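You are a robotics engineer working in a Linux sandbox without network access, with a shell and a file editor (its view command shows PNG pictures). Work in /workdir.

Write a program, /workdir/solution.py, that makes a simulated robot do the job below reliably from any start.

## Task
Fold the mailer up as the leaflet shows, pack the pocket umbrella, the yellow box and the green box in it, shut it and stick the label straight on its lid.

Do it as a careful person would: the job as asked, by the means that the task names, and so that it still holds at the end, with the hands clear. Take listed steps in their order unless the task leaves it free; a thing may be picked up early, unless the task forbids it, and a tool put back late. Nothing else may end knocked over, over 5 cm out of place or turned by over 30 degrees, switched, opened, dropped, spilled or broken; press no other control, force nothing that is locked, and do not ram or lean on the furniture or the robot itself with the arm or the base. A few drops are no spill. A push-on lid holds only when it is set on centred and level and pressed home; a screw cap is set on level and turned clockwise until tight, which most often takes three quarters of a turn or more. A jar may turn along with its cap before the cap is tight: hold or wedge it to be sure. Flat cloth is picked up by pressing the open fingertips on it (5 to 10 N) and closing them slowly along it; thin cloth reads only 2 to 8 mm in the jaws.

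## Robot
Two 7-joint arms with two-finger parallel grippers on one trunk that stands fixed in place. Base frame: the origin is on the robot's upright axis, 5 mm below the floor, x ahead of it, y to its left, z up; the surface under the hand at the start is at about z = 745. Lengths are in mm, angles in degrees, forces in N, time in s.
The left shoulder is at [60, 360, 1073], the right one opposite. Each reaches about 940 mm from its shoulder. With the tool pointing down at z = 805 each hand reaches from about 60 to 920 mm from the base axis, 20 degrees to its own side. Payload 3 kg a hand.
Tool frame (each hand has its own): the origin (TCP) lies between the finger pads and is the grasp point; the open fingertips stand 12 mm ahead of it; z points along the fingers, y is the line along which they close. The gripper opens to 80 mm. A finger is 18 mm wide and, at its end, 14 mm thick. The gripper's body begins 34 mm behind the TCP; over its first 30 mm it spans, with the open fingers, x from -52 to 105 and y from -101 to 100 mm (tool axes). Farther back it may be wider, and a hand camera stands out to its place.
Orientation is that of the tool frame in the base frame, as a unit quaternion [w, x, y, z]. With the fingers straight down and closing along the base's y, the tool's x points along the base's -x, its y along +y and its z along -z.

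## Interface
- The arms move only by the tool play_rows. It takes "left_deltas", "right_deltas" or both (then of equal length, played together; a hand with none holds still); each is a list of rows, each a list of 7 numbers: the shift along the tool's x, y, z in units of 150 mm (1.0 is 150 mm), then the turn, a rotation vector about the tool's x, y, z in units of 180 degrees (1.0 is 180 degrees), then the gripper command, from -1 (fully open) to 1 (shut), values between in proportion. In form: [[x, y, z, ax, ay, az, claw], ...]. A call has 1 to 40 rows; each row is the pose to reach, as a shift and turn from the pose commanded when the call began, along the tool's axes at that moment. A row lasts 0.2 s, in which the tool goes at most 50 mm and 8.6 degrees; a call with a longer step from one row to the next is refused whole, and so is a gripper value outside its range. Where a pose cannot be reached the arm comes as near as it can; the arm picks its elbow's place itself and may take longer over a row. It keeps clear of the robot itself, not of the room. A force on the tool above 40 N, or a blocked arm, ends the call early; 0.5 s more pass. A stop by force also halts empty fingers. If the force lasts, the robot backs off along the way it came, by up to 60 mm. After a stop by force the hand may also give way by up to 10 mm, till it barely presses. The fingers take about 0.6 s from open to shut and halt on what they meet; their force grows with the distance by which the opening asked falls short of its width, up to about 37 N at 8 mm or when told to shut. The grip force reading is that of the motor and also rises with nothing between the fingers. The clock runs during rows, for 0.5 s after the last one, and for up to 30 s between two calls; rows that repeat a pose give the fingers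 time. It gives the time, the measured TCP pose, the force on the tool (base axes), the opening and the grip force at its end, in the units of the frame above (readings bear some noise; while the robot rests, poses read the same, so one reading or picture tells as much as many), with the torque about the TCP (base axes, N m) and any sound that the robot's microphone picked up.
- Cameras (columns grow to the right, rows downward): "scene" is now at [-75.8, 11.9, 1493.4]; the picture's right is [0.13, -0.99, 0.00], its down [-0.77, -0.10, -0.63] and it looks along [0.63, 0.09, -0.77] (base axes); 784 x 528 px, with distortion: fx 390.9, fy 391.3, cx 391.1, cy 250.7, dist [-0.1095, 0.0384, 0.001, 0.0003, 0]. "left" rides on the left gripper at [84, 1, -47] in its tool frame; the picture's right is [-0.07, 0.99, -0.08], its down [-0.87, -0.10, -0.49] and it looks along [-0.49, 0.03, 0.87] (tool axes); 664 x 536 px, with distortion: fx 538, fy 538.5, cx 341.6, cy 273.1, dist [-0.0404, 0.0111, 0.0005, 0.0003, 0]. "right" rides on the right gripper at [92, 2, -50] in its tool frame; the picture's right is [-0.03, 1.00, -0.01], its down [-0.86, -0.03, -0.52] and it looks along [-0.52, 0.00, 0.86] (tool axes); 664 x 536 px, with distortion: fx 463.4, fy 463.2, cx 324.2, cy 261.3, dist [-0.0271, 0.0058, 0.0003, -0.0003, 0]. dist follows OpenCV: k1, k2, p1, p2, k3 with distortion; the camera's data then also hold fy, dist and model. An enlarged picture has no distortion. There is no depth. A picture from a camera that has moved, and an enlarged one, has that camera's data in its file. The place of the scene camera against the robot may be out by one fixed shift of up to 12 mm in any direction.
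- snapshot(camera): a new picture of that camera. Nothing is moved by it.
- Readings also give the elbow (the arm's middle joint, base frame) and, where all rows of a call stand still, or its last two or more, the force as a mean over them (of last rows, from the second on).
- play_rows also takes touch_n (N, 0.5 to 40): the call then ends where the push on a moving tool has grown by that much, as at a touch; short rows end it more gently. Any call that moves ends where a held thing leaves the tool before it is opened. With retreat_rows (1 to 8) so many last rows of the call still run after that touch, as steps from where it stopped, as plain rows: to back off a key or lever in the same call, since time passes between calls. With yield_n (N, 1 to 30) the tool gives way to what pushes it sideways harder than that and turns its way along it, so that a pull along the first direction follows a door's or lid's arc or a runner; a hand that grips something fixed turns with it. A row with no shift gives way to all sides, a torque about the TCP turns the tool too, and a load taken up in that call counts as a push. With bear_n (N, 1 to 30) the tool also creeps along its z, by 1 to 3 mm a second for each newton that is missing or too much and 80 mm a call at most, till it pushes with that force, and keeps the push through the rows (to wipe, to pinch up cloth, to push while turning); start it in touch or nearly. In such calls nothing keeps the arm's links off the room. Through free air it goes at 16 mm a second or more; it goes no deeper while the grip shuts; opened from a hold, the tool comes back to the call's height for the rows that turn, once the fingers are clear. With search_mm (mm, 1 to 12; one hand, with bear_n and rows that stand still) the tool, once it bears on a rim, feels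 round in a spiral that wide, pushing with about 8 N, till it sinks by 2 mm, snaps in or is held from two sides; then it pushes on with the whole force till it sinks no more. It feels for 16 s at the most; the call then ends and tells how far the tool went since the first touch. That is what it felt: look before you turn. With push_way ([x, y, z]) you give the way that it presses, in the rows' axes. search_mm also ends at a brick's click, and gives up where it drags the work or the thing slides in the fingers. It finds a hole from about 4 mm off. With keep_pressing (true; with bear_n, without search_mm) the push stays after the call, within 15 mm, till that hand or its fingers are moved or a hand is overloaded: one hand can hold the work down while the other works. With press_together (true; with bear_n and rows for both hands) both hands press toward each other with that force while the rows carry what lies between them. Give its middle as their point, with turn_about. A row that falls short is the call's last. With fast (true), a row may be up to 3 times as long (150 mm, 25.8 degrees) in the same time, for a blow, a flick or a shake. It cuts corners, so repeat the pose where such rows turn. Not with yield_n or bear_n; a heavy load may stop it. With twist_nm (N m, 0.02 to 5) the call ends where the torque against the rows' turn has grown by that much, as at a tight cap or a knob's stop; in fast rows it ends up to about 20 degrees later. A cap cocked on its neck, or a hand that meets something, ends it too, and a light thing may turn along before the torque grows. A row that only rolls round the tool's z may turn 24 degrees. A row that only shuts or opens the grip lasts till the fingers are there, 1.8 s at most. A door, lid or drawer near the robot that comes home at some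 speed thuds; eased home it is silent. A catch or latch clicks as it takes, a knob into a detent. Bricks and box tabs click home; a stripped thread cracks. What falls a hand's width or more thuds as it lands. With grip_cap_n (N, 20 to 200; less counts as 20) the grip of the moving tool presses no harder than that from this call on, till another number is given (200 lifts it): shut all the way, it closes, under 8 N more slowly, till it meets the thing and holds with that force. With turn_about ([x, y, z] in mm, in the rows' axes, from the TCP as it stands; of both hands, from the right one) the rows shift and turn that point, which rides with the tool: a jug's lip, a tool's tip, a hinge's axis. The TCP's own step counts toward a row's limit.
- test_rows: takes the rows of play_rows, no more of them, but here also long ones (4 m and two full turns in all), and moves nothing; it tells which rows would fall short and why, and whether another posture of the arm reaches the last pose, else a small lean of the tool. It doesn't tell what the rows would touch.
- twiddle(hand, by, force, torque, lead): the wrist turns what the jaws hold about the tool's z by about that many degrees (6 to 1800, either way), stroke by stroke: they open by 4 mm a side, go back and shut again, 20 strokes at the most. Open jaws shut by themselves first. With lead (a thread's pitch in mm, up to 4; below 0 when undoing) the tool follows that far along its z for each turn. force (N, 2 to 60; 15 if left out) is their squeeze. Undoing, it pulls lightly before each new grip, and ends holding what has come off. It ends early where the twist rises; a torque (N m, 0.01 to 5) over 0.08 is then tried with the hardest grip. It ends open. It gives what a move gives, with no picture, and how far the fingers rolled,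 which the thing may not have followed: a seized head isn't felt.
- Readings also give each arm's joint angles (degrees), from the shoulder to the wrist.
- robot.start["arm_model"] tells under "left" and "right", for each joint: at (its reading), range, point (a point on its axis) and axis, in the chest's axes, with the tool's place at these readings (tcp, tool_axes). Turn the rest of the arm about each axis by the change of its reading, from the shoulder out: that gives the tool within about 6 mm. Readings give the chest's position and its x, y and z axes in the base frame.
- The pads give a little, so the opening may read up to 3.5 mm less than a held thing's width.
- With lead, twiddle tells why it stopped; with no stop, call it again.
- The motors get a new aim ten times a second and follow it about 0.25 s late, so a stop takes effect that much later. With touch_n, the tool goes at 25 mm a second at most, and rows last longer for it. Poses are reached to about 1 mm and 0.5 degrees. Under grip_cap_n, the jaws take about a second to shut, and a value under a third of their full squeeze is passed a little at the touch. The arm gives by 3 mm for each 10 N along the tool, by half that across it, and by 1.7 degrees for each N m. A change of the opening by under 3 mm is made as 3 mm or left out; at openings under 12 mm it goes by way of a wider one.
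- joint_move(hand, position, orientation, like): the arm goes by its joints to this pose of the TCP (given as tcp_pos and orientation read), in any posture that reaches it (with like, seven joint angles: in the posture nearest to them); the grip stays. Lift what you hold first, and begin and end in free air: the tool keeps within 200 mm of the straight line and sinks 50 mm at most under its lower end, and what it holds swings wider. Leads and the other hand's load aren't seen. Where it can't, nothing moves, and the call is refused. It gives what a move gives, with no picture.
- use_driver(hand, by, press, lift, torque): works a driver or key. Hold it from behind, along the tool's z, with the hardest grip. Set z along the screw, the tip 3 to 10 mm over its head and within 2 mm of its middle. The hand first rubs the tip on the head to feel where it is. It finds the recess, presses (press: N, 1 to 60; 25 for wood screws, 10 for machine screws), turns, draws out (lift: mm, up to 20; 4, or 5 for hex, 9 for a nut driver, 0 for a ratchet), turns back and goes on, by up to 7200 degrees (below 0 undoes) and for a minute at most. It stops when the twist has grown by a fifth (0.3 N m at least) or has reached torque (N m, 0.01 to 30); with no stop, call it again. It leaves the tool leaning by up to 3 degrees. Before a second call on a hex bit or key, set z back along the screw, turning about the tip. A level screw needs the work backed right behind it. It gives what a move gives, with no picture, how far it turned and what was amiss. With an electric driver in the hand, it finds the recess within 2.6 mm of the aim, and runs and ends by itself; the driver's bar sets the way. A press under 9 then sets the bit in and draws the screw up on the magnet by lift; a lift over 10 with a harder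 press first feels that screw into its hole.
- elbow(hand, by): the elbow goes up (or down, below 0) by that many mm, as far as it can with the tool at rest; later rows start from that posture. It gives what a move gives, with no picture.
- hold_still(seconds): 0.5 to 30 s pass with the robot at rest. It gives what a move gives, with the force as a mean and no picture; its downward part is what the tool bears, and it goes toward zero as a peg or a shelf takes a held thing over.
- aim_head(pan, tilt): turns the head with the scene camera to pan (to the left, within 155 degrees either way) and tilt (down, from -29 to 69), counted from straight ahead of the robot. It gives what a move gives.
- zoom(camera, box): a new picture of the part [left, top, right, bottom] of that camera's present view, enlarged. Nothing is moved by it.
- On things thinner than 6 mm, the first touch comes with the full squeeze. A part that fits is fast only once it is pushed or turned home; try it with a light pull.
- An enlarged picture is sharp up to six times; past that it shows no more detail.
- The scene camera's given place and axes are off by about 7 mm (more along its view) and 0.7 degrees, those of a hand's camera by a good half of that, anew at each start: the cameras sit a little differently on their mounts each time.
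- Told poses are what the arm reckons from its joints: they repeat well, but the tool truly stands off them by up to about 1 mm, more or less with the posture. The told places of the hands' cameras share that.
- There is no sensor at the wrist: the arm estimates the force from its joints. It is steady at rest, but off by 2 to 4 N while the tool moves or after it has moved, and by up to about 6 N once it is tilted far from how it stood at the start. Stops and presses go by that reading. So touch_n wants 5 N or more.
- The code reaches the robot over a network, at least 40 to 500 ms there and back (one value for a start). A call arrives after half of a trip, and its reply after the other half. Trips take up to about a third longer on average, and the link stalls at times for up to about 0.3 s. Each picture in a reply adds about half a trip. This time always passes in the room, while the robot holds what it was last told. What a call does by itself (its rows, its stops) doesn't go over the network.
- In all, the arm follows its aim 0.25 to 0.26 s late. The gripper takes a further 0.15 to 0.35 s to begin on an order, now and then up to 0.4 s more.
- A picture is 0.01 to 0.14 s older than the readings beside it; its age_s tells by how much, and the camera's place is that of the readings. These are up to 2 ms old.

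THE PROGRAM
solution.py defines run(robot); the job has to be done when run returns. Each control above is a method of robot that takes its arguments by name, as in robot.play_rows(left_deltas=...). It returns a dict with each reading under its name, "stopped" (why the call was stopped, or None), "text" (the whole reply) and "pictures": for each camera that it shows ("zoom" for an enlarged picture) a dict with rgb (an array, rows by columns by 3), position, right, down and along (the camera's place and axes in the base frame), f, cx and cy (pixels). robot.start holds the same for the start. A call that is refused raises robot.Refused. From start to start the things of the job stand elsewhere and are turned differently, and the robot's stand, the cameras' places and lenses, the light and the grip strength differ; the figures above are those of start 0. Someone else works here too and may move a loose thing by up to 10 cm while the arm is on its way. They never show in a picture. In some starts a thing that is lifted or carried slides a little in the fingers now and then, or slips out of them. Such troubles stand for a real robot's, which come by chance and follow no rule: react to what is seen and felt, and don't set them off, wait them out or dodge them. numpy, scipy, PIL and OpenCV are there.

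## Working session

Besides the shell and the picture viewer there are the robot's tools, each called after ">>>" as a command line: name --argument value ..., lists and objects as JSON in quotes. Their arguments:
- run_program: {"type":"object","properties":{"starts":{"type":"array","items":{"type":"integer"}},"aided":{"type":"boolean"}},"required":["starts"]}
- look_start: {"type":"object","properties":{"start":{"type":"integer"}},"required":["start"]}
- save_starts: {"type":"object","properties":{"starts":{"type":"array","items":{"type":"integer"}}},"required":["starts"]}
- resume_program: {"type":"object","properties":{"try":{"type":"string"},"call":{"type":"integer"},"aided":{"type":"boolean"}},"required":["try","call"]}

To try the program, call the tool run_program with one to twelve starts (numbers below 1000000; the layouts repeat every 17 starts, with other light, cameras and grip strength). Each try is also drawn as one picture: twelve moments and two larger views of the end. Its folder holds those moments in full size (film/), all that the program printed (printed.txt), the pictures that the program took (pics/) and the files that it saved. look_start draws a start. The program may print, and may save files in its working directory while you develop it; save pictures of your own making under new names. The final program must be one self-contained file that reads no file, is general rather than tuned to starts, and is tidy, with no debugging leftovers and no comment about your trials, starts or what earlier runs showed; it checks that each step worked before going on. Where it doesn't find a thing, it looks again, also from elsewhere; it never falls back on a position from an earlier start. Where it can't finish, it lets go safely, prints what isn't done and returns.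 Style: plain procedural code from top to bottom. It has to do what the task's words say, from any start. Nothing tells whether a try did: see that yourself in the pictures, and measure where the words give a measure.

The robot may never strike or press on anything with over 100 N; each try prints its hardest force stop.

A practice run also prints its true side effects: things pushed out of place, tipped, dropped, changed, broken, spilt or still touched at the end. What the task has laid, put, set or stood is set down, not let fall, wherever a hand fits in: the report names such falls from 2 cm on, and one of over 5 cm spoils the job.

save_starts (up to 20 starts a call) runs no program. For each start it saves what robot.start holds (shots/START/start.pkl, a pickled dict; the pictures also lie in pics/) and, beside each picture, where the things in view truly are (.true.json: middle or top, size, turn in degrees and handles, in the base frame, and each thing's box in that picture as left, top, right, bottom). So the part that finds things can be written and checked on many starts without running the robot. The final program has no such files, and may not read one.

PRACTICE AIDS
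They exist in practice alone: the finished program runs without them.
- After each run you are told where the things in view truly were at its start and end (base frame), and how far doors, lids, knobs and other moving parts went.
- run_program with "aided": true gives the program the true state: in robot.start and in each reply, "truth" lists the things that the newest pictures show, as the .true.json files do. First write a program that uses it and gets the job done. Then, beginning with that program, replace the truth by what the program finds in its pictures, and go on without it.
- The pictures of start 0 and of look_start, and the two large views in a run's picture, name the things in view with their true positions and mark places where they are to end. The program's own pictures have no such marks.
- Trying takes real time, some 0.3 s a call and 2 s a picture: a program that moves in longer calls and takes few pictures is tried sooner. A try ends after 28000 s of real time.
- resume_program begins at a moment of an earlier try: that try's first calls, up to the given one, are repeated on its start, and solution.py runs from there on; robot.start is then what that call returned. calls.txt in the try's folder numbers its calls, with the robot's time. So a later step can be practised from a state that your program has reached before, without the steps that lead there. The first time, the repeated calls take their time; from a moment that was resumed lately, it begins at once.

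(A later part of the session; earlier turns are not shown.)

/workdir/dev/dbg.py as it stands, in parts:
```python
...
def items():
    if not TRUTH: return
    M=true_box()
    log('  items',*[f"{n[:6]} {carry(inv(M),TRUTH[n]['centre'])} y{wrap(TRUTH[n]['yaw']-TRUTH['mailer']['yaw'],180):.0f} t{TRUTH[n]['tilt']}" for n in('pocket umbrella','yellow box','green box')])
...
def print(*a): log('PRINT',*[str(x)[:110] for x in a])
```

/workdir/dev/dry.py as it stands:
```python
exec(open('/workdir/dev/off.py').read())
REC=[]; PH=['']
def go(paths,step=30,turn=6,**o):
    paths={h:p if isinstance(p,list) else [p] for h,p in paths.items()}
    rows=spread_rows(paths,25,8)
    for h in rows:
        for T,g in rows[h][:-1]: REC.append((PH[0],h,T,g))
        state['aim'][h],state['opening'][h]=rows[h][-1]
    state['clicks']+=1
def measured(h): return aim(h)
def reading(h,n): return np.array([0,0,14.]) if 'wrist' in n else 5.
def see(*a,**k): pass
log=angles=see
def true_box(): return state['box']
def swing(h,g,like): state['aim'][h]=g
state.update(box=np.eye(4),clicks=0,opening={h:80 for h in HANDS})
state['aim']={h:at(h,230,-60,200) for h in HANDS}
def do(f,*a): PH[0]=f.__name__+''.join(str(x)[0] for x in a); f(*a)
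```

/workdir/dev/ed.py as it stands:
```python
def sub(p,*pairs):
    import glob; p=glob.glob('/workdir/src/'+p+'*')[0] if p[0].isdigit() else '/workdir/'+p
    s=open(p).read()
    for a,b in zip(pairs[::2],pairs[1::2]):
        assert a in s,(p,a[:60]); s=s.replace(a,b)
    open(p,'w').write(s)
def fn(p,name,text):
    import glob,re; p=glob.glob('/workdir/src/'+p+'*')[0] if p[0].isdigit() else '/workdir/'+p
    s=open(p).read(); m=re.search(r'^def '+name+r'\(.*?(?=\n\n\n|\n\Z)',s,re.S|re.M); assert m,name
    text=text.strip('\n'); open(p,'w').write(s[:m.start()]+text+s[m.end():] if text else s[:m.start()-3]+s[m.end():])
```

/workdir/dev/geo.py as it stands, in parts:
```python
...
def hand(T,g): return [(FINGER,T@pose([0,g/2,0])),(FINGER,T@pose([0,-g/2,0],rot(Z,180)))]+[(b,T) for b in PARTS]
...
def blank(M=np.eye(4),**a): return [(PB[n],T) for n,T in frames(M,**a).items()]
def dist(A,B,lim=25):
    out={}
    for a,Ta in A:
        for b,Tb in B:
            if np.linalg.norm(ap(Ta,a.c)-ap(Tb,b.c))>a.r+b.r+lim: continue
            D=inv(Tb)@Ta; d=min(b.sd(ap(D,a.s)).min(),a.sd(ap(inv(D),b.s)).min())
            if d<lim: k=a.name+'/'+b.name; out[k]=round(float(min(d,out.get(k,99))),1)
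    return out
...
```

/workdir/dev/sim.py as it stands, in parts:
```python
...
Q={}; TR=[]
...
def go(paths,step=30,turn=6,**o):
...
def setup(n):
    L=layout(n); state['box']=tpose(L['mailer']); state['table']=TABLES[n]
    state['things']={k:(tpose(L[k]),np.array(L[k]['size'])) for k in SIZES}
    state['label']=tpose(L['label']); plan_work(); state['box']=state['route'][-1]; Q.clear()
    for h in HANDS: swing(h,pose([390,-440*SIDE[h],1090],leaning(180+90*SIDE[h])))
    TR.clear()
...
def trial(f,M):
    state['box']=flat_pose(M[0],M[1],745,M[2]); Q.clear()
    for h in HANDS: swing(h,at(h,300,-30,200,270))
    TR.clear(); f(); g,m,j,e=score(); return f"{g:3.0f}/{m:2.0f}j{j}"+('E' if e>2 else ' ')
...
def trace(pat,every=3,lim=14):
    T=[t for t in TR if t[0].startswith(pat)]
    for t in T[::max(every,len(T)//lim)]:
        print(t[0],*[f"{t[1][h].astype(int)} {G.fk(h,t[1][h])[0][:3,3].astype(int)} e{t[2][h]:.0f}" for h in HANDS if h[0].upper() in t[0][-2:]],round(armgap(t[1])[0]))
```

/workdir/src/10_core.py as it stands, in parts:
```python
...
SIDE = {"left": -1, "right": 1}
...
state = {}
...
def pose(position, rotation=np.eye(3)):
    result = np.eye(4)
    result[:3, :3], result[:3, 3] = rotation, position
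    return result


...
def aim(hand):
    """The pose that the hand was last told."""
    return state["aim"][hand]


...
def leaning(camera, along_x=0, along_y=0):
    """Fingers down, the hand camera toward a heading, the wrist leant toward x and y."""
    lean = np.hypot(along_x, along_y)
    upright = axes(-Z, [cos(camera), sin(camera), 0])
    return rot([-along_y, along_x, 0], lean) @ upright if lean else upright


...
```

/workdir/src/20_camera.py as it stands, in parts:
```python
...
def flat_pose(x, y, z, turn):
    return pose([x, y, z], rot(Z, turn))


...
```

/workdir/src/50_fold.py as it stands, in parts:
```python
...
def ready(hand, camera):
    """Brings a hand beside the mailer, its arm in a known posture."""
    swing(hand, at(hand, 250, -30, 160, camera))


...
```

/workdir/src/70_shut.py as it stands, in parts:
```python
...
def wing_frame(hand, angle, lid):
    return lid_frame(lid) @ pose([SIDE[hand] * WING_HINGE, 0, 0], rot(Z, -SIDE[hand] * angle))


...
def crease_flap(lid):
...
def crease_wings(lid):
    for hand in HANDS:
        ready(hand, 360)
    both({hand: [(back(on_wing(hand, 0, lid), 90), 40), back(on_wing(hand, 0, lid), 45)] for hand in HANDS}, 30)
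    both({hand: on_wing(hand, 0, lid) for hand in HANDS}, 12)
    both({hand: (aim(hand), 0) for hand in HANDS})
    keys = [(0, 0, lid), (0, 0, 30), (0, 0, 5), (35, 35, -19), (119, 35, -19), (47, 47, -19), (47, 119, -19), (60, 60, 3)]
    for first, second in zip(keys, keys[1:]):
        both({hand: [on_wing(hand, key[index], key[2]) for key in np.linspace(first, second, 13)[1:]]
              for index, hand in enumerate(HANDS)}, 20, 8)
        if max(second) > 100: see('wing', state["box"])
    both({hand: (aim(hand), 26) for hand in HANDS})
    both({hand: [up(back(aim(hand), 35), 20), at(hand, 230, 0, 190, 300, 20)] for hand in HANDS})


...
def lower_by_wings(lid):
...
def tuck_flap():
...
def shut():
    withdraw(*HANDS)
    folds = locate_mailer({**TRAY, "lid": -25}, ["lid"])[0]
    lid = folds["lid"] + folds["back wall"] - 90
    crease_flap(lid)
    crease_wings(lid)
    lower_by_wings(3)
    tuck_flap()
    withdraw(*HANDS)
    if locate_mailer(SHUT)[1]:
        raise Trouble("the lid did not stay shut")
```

```bash
cd /workdir; ls runs | tail -4; sed -n 1,50p src/70_shut.py; sed -n '70,200p' dev/geo.py | cut -c1-250; cat dev/t26.py | cut -c1-220
```

```text
097_start1
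097_start2
097_start4
097_start5


# ---------------------------------------------------------------- shutting the lid

def lid_frame(angle):
    """On the lid's crease: x along it, y out of the lid's outer face, z along the lid."""
    return state["box"] @ pose([0, HALF_DEPTH, WALL + 1.5], rot(X, angle))


def wing_frame(hand, angle, lid):
    return lid_frame(lid) @ pose([SIDE[hand] * WING_HINGE, 0, 0], rot(Z, -SIDE[hand] * angle))


def flap_frame(angle, lid):
    return lid_frame(lid) @ pose([0, 0, LID], rot(X, angle))


def on_wing(hand, angle, lid):
    side = SIDE[hand]
    return wing_frame(hand, angle, lid) @ pose([side * 44, 0, 66], leaning(270 + side * 90, side * 52))


def on_flap(angle, lid):
    return flap_frame(angle, lid) @ pose([70, 0, 39], leaning(180, 60))


def crease_flap(lid):
    take_front_wall("left", 40)
    grasp = on_flap(0, lid)
    ready("right", 220)
    glide("right", [(at("right", 260, 40, 260, 180, 45), 40), back(grasp, 90), back(grasp, 40)])
    move("right", grasp, 12)
    jaws("right", 0, grip_cap_n=200)
    move("right", [on_flap(*key) for key in np.linspace((0, lid), (115, lid), 24)])
    move("right", [on_flap(angle, lid) for angle in range(110, 59, -5)])
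    jaws("right", 30)
    glide("right", [back(aim("right"), 60), at("right", 260, 20, 230, 220, 20)])
    leave_front_wall("left")


def crease_wings(lid):
    for hand in HANDS:
        ready(hand, 360)
    both({hand: [(back(on_wing(hand, 0, lid), 90), 40), back(on_wing(hand, 0, lid), 45)] for hand in HANDS}, 30)
    both({hand: on_wing(hand, 0, lid) for hand in HANDS}, 12)
    both({hand: (aim(hand), 0) for hand in HANDS})
    keys = [(0, 0, lid), (0, 0, 30), (0, 0, 5), (35, 35, -19), (119, 35, -19), (47, 47, -19), (47, 119, -19), (60, 60, 3)]
    for first, second in zip(keys, keys[1:]):
        both({hand: [on_wing(hand, key[index], key[2]) for key in np.linspace(first, second, 13)[1:]]
              for index, hand in enumerate(HANDS)}, 20, 8)
PARTS=[Body('body',box((-16,16),(-95,95),(-34,))+box((-19,19),(-101,101),(-42,))+box((-24,24),(-101,101),(-103,))+box((-32,32),(-30,30),(-90,-103))),
 Body('box',box((-52,-18),(-23,23),(-42,-80))),Body('cam',box((75,105),(-14,14),(-34,-64))),Body('stalk',box((30,),(-5,5),(-80,-92))+box((80,),(-5,5),(-50,-62))),
 Body('wrist',cyl(45,-100,-155)+box((-30,30),(-88,88),(-105,-135)),10),Body('link6',cyl(52,-155,-255),12)]
def hand(T,g): return [(FINGER,T@pose([0,g/2,0])),(FINGER,T@pose([0,-g/2,0],rot(Z,180)))]+[(b,T) for b in PARTS]
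FORE=Body('fore',cyl(58,-50,440),25); UPPER=Body('upper',cyl(65,-60,380),25)
def arm(h,q):
    F,P,A=fk(h,q); f=lambda a,b:pose(a,axes(b-a,[.3,.5,.8]))
    return [(FORE,f(P[4],P[3])),(UPPER,f(P[3],P[0]))]
def plate(name,poly):
    b=Body(name,[(u,v,w) for u,v in poly for w in (0,3)],40); P=np.array(poly,float)
    b.s=np.array([[*(a+(c-a)*t),w] for a,c in zip(P,np.roll(P,-1,0)) for t in np.linspace(0,1,int(np.linalg.norm(c-a)/5)+2)[:-1] for w in (0,3)]); return b
def rect(u0,u1,v0,v1): return [(u0,v0),(u1,v0),(u1,v1),(u0,v1)]
PAN={'base':(None,None,None,rect(-103.3,103.3,-61.6,61.6)),'front':('base',(0,-61.6),-X,rect(-100,100,-120.5,-61.6)),'back':('base',(0,61.6),X,rect(-100,100,61.6,119.6)),
 'lid':('back',(0,119.6),X,rect(-93,93,119.6,239)),'flap':('lid',(0,239),X,[(-88.5,239),(88.5,239),(88.5,270),(82,285),(66,291.5),(-66,291.5),(-82,285),(-88.5,270)])}
for s,n in ((1,'R'),(-1,'L')):
    m=lambda P,t=1:[(s*u,t*v) for u,v in P]; ear=[(100,66),(155,66),(158.5,69.5),(158.5,103),(134,117),(100,119.5)]
    PAN['fe'+n]=('front',(s*100,0),-s*Y,m(ear,-1)); PAN['be'+n]=('back',(s*100,0),-s*Y,m(ear))
    PAN['wing'+n]=('lid',(s*91.7,0),-s*Y,m([(92,122),(102,123.5),(112,128),(120,135),(128,145),(136,158),(142,172),(142,216),(92,233)]))
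    PAN['out'+n]=('base',(s*103.3,0),-s*Y,m(rect(103.3,161.3,-63.5,63.5))); PAN['top'+n]=('out'+n,(s*161.3,0),-s*Y,m(rect(161.3,168,-60,60)))
    PAN['in'+n]=('top'+n,(s*168,0),-s*Y,m([(168,-60),(225,-57),(225,57),(168,60)]))
PB={n:plate(n,p[3]) for n,p in PAN.items()}
def frames(M=np.eye(4),**a):
    F={'base':M}
    for n,(par,p,ax,_) in PAN.items():
        if par: F[n]=F[par]@about([*p,1.5],ax,a.get(n,a.get(n[:-1],0)))
    return F
def blank(M=np.eye(4),**a): return [(PB[n],T) for n,T in frames(M,**a).items()]
def dist(A,B,lim=25):
    out={}
    for a,Ta in A:
        for b,Tb in B:
            if np.linalg.norm(ap(Ta,a.c)-ap(Tb,b.c))>a.r+b.r+lim: continue
            D=inv(Tb)@Ta; d=min(b.sd(ap(D,a.s)).min(),a.sd(ap(inv(D),b.s)).min())
            if d<lim: k=a.name+'/'+b.name; out[k]=round(float(min(d,out.get(k,99))),1)
    return out
def low(A): return min((round(float(ap(T,b.v)[:,2].min()),1),b.name) for b,T in A if b.name!='finger')
def draw(items,view=(1,1.6,-1),centre=(0,0,60),scale=1.2,size=(520,440),text=''):
    d=unit(view); r=unit(np.cross(d,Z)) if abs(d[2])<.99 else X; dn=np.cross(d,r); W,H=size
    im=np.full((H,W,3),255,'u1'); zb=np.full((H,W),1e9); idb=np.zeros((H,W),int)
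    for k,(b,T) in enumerate(items):
        col=np.array((200,160,110) if b.name in PAN else (90,90,220) if b.name=='finger' else (190,190,190))
        if b.name[:2] in('fe','be','wi','fl'): col=np.array((230,120,90))
        for t,n in zip(ap(T,b.tri)-centre,b.n@T[:3,:3].T):
            if n@d>-1e-3: continue
            p=np.c_[W/2+scale*t@r,H/2+scale*t@dn]; m=np.zeros((H,W),'u1'); cv2.fillConvexPoly(m,np.round(p*8).astype('i4'),1,shift=3)
            yy,xx=np.nonzero(m); z=(n@t[0]-(n@r)*(xx-W/2)/scale-(n@dn)*(yy-H/2)/scale)/(n@d); z=np.clip(z,(t@d).min(),(t@d).max()); ok=z<zb[yy,xx]
            zb[yy[ok],xx[ok]]=z[ok]; im[yy[ok],xx[ok]]=col*(.65+.35*abs(n@unit([.3,-.5,.8]))); idb[yy[ok],xx[ok]]=k+1
    im[1:][idb[1:]!=idb[:-1]]=40; im[:,1:][idb[:,1:]!=idb[:,:-1]]=40
    if abs(d[2])<.01: y=int(H/2+scale*centre[2]); cv2.line(im,(0,y),(W,y),(0,150,0))
    cv2.putText(im,text,(4,14),0,.45,(0,0,0)); return im
def show(ims,cols=3):
    ims=list(ims); ims+=[ims[0]*0+255]*(-len(ims)%cols)
    Image.fromarray(np.vstack([np.hstack(ims[i:i+cols]) for i in range(0,len(ims),cols)])).save('/workdir/pics/v.png')
def leaning(cam,lu=0,lv=0):
    l=np.hypot(lu,lv); return (rot([-lv,lu,0],l) if l else np.eye(3))@axes(-Z,[cos(cam),sin(cam),0])
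np.set_printoptions(precision=0,suppress=True,linewidth=200)
exec(open('sim.py').read())
state['box']=np.eye(4); A=dict(front=90,back=90,fe=90,be=90,out=90,top=90); A['in']=90
def H(w): return G.hand(*w) if isinstance(w,tuple) else G.hand(w,3)
def D(L,R,t,**a): return G.draw(G.blank(**A,**a)+H(L)+H(R),view=(-.5,1.5,-.9),centre=(0,0,130),scale=.62,size=(400,300),text=t)
G.show([D(at('left',75,-63,52,360,40),on_flap(115,-27),'flap',lid=-27,flap=115),
D(on_wing('left',0,-27),on_wing('right',0,-27),'w0',lid=-27,flap=58),
D(on_wing('left',117,-27),on_wing('right',50,-27),'w117',lid=-27,flap=58,wingL=117,wingR=50),
D(round_wing('left',96,-25),round_wing('right',96,-25),'fork',lid=-25,flap=58,wing=96),
D(round_wing('left',96,50,0,73),round_wing('right',96,50,0,73),'fork50',lid=50,flap=58,wing=96),
D(round_hinge(57),before_flap(110,57),'tuck',lid=57,flap=110,wing=90)],3)
```

```bash
cd /workdir/dev; cat > t29.py <<'E'
exec(open('sim.py').read())
setup(1); A=dict(front=90,back=90,fe=90,be=90,out=90,top=90); A['in']=90
def ow(hand,angle,lid,lean,e=44,r=66):
    side = SIDE[hand]; return wing_frame(hand, angle, lid) @ pose([side * e, 0, r], leaning(270 + side * 90, side * lean))
for lean,e,r in ((52,44,66),(42,44,66),(42,44,80),(35,45,82),(28,45,86)):
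    state['box']=np.eye(4); out={}
    for a in (0,60,90,119):
        d=G.dist(G.hand(ow('right',a,-19,lean,e,r),3),G.blank(**A,lid=-19,flap=57,wingR=a,wingL=47),14); d.pop('finger/wingR')
        for k,v in d.items(): out[k]=min(v,out.get(k,99))
    print(lean,e,r,out,G.dist(G.hand(ow('right',119,-19,lean,e,r),3),G.hand(ow('left',47,-19,lean,e,r),3)))
    for M in((520,0,-90),(573,0,-90),(497,159,-90),(483,94,-100)):
        state['box']=flat_pose(*M[:2],745,M[2]); h='right'
        ready(h,360); o=[]; K=((0,4),(0,4),(0,-19),(119,-19),(47,-19),(60,-5))
        for j,k in zip(K,K[1:]):
            go({h:[ow(h,*x,lean,e,r) for x in np.linspace(j,k,12)]}); o.append(str(Q[h][4:].astype(int)))
        print('   ',M,*o)
E
python3 t29.py
```

```text
52 44 66 {'body/wingR': 10.3, 'box/flap': -0.6, 'body/lid': 5.7, 'body/flap': 1.0, 'wrist/flap': 8.6} {'body/body': 21.0, 'wrist/body': 15.4}
    (520, 0, -90) [  77   47 -143] [  61   62 -114] [163 -32 -96] [ 107  -14 -135] [ 163   15 -160]
    (573, 0, -90) [  68   44 -137] [  53   62 -108] [163 -32 -99] [ 145  -20 -180] [ 163    9 -168]
    (497, 159, -90) [  85   31 -139] [  65   48 -107] [163 -32 -87] [ 148  -10 -156] [ 163    7 -131]
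    (483, 94, -100) [ 105   37 -149] [  83   51 -117] [163 -32 -80] [ 131    7 -115] [ 163    9 -114]
42 44 66 {'body/wingR': 6.0, 'box/flap': -9.0, 'body/lid': 0.2, 'body/flap': -9.3, 'wrist/flap': 6.0} {}
    (520, 0, -90) [  69   37 -134] [  51   59 -106] [26 35 47] [ 63  14 -73] [ 145    1 -142]
    (573, 0, -90) [  59   37 -127] [  43   60 -100] [22 36 47] [ 53  17 -66] [ 129   -1 -129]
    (497, 159, -90) [  71   22 -124] [ 52  47 -95] [24 50 61] [ 55   7 -51] [ 60 -23 -48]
    (483, 94, -100) [  95   25 -137] [  70   46 -106] [31 51 62] [ 80   1 -67] [ 152   -2 -116]
42 44 80 {'box/flap': -14.3, 'body/lid': 0.4, 'body/flap': -18.1} {}
    (520, 0, -90) [  68   39 -133] [  50   60 -105] [20 35 50] [ 60  16 -70] [ 141    0 -138]
    (573, 0, -90) [  59   38 -126] [ 43  62 -99] [17 37 50] [ 51  18 -63] [ 124   -2 -125]
    (497, 159, -90) [  70   24 -122] [ 52  48 -94] [20 51 62] [ 52   9 -48] [ 58 -19 -42]
    (483, 94, -100) [  93   26 -134] [  69   47 -104] [28 51 63] [ 73   3 -60] [ 146   -3 -111]
35 45 82 {'box/flap': -16.1, 'body/flap': -24.4, 'body/lid': -1.2} {}
    (520, 0, -90) [  60   33 -124] [ 43  59 -99] [ 0 38 62] [ 45  23 -56] [ 80  -7 -77]
    (573, 0, -90) [  51   34 -118] [ 36  62 -94] [ 3 41 57] [ 39  26 -52] [ 53  -3 -54]
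    (497, 159, -90) [  57   21 -109] [ 43  49 -87] [ 9 52 67] [ 38  18 -34] [ 32  -3 -12]
    (483, 94, -100) [  80   20 -121] [ 58  46 -95] [11 49 72] [ 49  12 -37] [ 42  -8 -12]
28 45 86 {'box/flap': -11.8, 'body/flap': -26.0, 'body/lid': 0.8} {}
    (520, 0, -90) [  49   29 -113] [ 35  59 -93] [-4 43 63] [ 33  30 -45] [ 35   3 -32]
    (573, 0, -90) [  40   31 -107] [ 29  63 -89] [ 0 47 57] [ 29  34 -43] [ 29   7 -30]
    (497, 159, -90) [ 42  21 -93] [ 35  52 -80] [ 6 56 68] [ 28  28 -26] [15  7  0]
    (483, 94, -100) [  61   16 -103] [ 47  46 -86] [ 3 51 76] [ 35  21 -25] [10  1 13]
```

```bash
cd /workdir; python3 - <<'E'
exec(open('/workdir/dev/ed.py').read())
sub('70','[(0, 0, lid), (0, 0, 30), (0, 0, 5), (35, 35, -19), (119, 35, -19), (47, 47, -19), (47, 119, -19), (60, 60, 3)]',
 '''[(0, 0, lid), (35, 35, -27), (120, 35, -27), (47, 47, -27), (47, 120, -27), (40, 40, -27),
            (8, 8, -10), (8, 8, 29), (8, 8, 6), (35, 35, 6)]''','''(aim(hand), 26) for hand''','''(aim(hand), 60) for hand''','lower_by_wings(3)','lower_by_wings(5)')
E
cd dev; cat > t29.py <<'E'
exec(open('sim.py').read())
setup(1)
for M in((520,0,-90),(573,0,-90),(503,26,-90),(518,80,-90),(497,159,-90),(483,94,-100),(520,160,-80)):
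    print(M,*[trial(f,M) for f in(lambda:crease_flap(-23),lambda:crease_wings(-23),lambda:(lower_by_wings(5),tuck_flap()))])
trial(lambda:crease_wings(-23),(520,0,-90)); trace('crease_w',3,22)
E
python3 t29.py
```

```text
(520, 0, -90) 250/23j4   51/15j7  105/19j7 
(573, 0, -90) 250/32j4   55/18j7  107/31j6 
(503, 26, -90) 250/19j4   46/14j7  104/18j7 
(518, 80, -90) 250/20j5   45/12j7   98/23j4 
(497, 159, -90) 246/11j5   40/ 1j5E  76/20j4 
(483, 94, -100) 249/ 1j5   42/ 1j5   68/16j4 
(520, 160, -80) 247/14j4   40/16j4   97/16j4 
crease_wingsLR [ 14   2   0 143  11  35 -85] [507 244 906] e0 [ 14   2   0 143  11  35 -85] [ 507 -244  906] e0 360
crease_wingsLR [   4   20    0  117   46   63 -107] [594 217 913] e0 [   4   20    0  117   46   63 -107] [ 594 -217  913] e0 469
crease_wingsLR [   3   31    4  109   58   68 -110] [612 153 878] e0 [   3   31    4  109   58   68 -110] [ 612 -153  878] e0 412
crease_wingsLR [   5   28    4  115   64   58 -106] [602 135 867] e0 [   5   28    4  115   64   58 -106] [ 602 -135  867] e0 373
crease_wingsLR [  9  23   5 123  70  45 -98] [594 132 871] e0 [  9  23   5 122  70  45 -98] [ 594 -132  871] e0 340
crease_wingsLR [ 15  18   6 128  77  26 -86] [585 124 876] e0 [ 13  20   5 126  74  34 -91] [ 589 -127  874] e0 264
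crease_wingsLR [ 53  20 -19 134  46   0 -19] [573 101 882] e0 [ 13  20   5 126  74  34 -91] [ 589 -127  874] e0 217
crease_wingsLR [ 99  49 -65 123  30  31  37] [575  74 881] e0 [ 13  20   5 126  74  34 -91] [ 589 -127  874] e0 88
crease_wingsLR [ 90  34 -55 131  35  13  15] [572  87 883] e0 [ 14  19   6 127  76  30 -88] [ 586 -125  875] e0 142
crease_wingsLR [ 20  18  12 132  65   1 -54] [575 109 881] e0 [ 16  18   6 128  77  24 -85] [ 584 -123  877] e0 191
crease_wingsLR [  5  19  19 129  74  18 -81] [582 121 877] e0 [ 23  18   6 130  76   9 -69] [ 577 -114  880] e0 162
crease_wingsLR [  5  19  19 129  74  18 -81] [582 121 877] e0 [ 81  28 -47 133  34   7   7] [572 -91 883] e0 110
crease_wingsLR [  5  19  19 129  74  18 -81] [582 121 877] e0 [ 99  54 -66 118  28  39  45] [577 -69 880] e0 51
crease_wingsLR [  4  19  19 129  73  21 -83] [584 123 877] e0 [ 77  26 -42 134  37   5   1] [572 -94 883] e0 121
crease_wingsLR [  3  19  19 128  72  24 -85] [585 124 876] e0 [  7  19  20 130  74  11 -75] [ 580 -117  879] e0 202
crease_wingsLR [  0  20  20 128  75  30 -98] [585 129 874] e0 [ -1  21  20 128  75  30 -98] [ 585 -129  874] e0 296
crease_wingsLR [  -4   22   20  126   73   39 -113] [585 133 871] e0 [  -5   22   21  126   73   39 -113] [ 585 -133  871] e0 352
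crease_wingsLR [  -6   23   20  125   72   43 -127] [583 135 870] e0 [  -7   24   21  125   72   43 -127] [ 583 -135  870] e0 374
crease_wingsLR [  -8   20   24  132   92   37 -156] [564 135 868] e0 [  -9   20   25  132   92   36 -156] [ 564 -135  868] e0 374
crease_wingsLR [  -8   19   25  136  113   38 -187] [547 135 861] e0 [  -9   19   26  136  113   38 -187] [ 547 -135  861] e0 374
crease_wingsLR [  -8   19   25  135  108   37 -179] [551 135 863] e0 [  -9   20   26  135  107   37 -179] [ 551 -135  863] e0 374
crease_wingsLR [  -8   20   25  132   95   36 -160] [562 135 867] e0 [  -9   20   26  132   95   36 -160] [ 562 -135  867] e0 374
crease_wingsLR [  -8   20   25  132   94   35 -151] [565 134 869] e0 [  -9   20   26  132   94   35 -151] [ 565 -134  869] e0 366
crease_wingsLR [  -7   19   27  134  113   31 -159] [557 131 868] e0 [  -8   19   28  134  113   30 -159] [ 557 -131  868] e0 335
crease_wingsLR [  -4   18   26  135  134   28 -169] [549 127 867] e0 [  -5   18   27  135  134   28 -169] [ 549 -127  867] e0 281
crease_wingsLR [  -8    4   31  142  105   19 -127] [528 173 915] e0 [  -9    4   32  142  105   19 -127] [ 528 -173  915] e0 320
crease_wingsLR [-13   0  25 142  32  38 -44] [520 229 935] e0 [-14   0  26 142  32  38 -44] [ 520 -229  935] e0 382
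```

```bash
cd /workdir; ls; ls src dev; wc -l src/*.py
```

```text
__pycache__
dev
pics
runs
shots
solution.py
src
start0
dev:
avg.npy
bak
be-1.npz
be1.npz
dbg.py
dry.py
e1.py
e10.py
e11.py
e12.py
e13.py
e14.py
e15.py
e16.py
e17.py
e18.py
e19.py
e2.py
e20.py
e21.py
e22.py
e23.py
e24.py
e25.py
e26.py
e27.py
e28.py
e29.py
e3.py
e30.py
e31.py
e32.py
e33.py
e4.py
e5.py
e6.py
e7.py
e8.py
e9.py
ed.py
geo.py
lay.py
lg
lib0.py
log.txt
mk
mont.py
o1
o2
off.py
rect.py
sim.py
t1.py
t10.py
t11.py
t12.py
t13.py
t14.py
t15.py
t16.py
t17.py
t18.py
t19.py
t2.py
t20.py
t21.py
t22.py
t23.py
t24.py
t25.py
t26.py
t27.py
t28.py
t29.py
t3.py
t4.py
t5.py
t6.py
t7.py
t8.py
t9.py
tables.pkl
tr.py

src:
10_core.py
20_camera.py
22_mailer.py
24_things.py
30_survey.py
35_room.py
40_start.py
50_fold.py
60_pack.py
70_shut.py
80_label.py
90_job.py
  236 src/10_core.py
  118 src/20_camera.py
  140 src/22_mailer.py
  157 src/24_things.py
  100 src/30_survey.py
  111 src/35_room.py
  155 src/40_start.py
  227 src/50_fold.py
   69 src/60_pack.py
  127 src/70_shut.py
   62 src/80_label.py
   13 src/90_job.py
 1515 total
```

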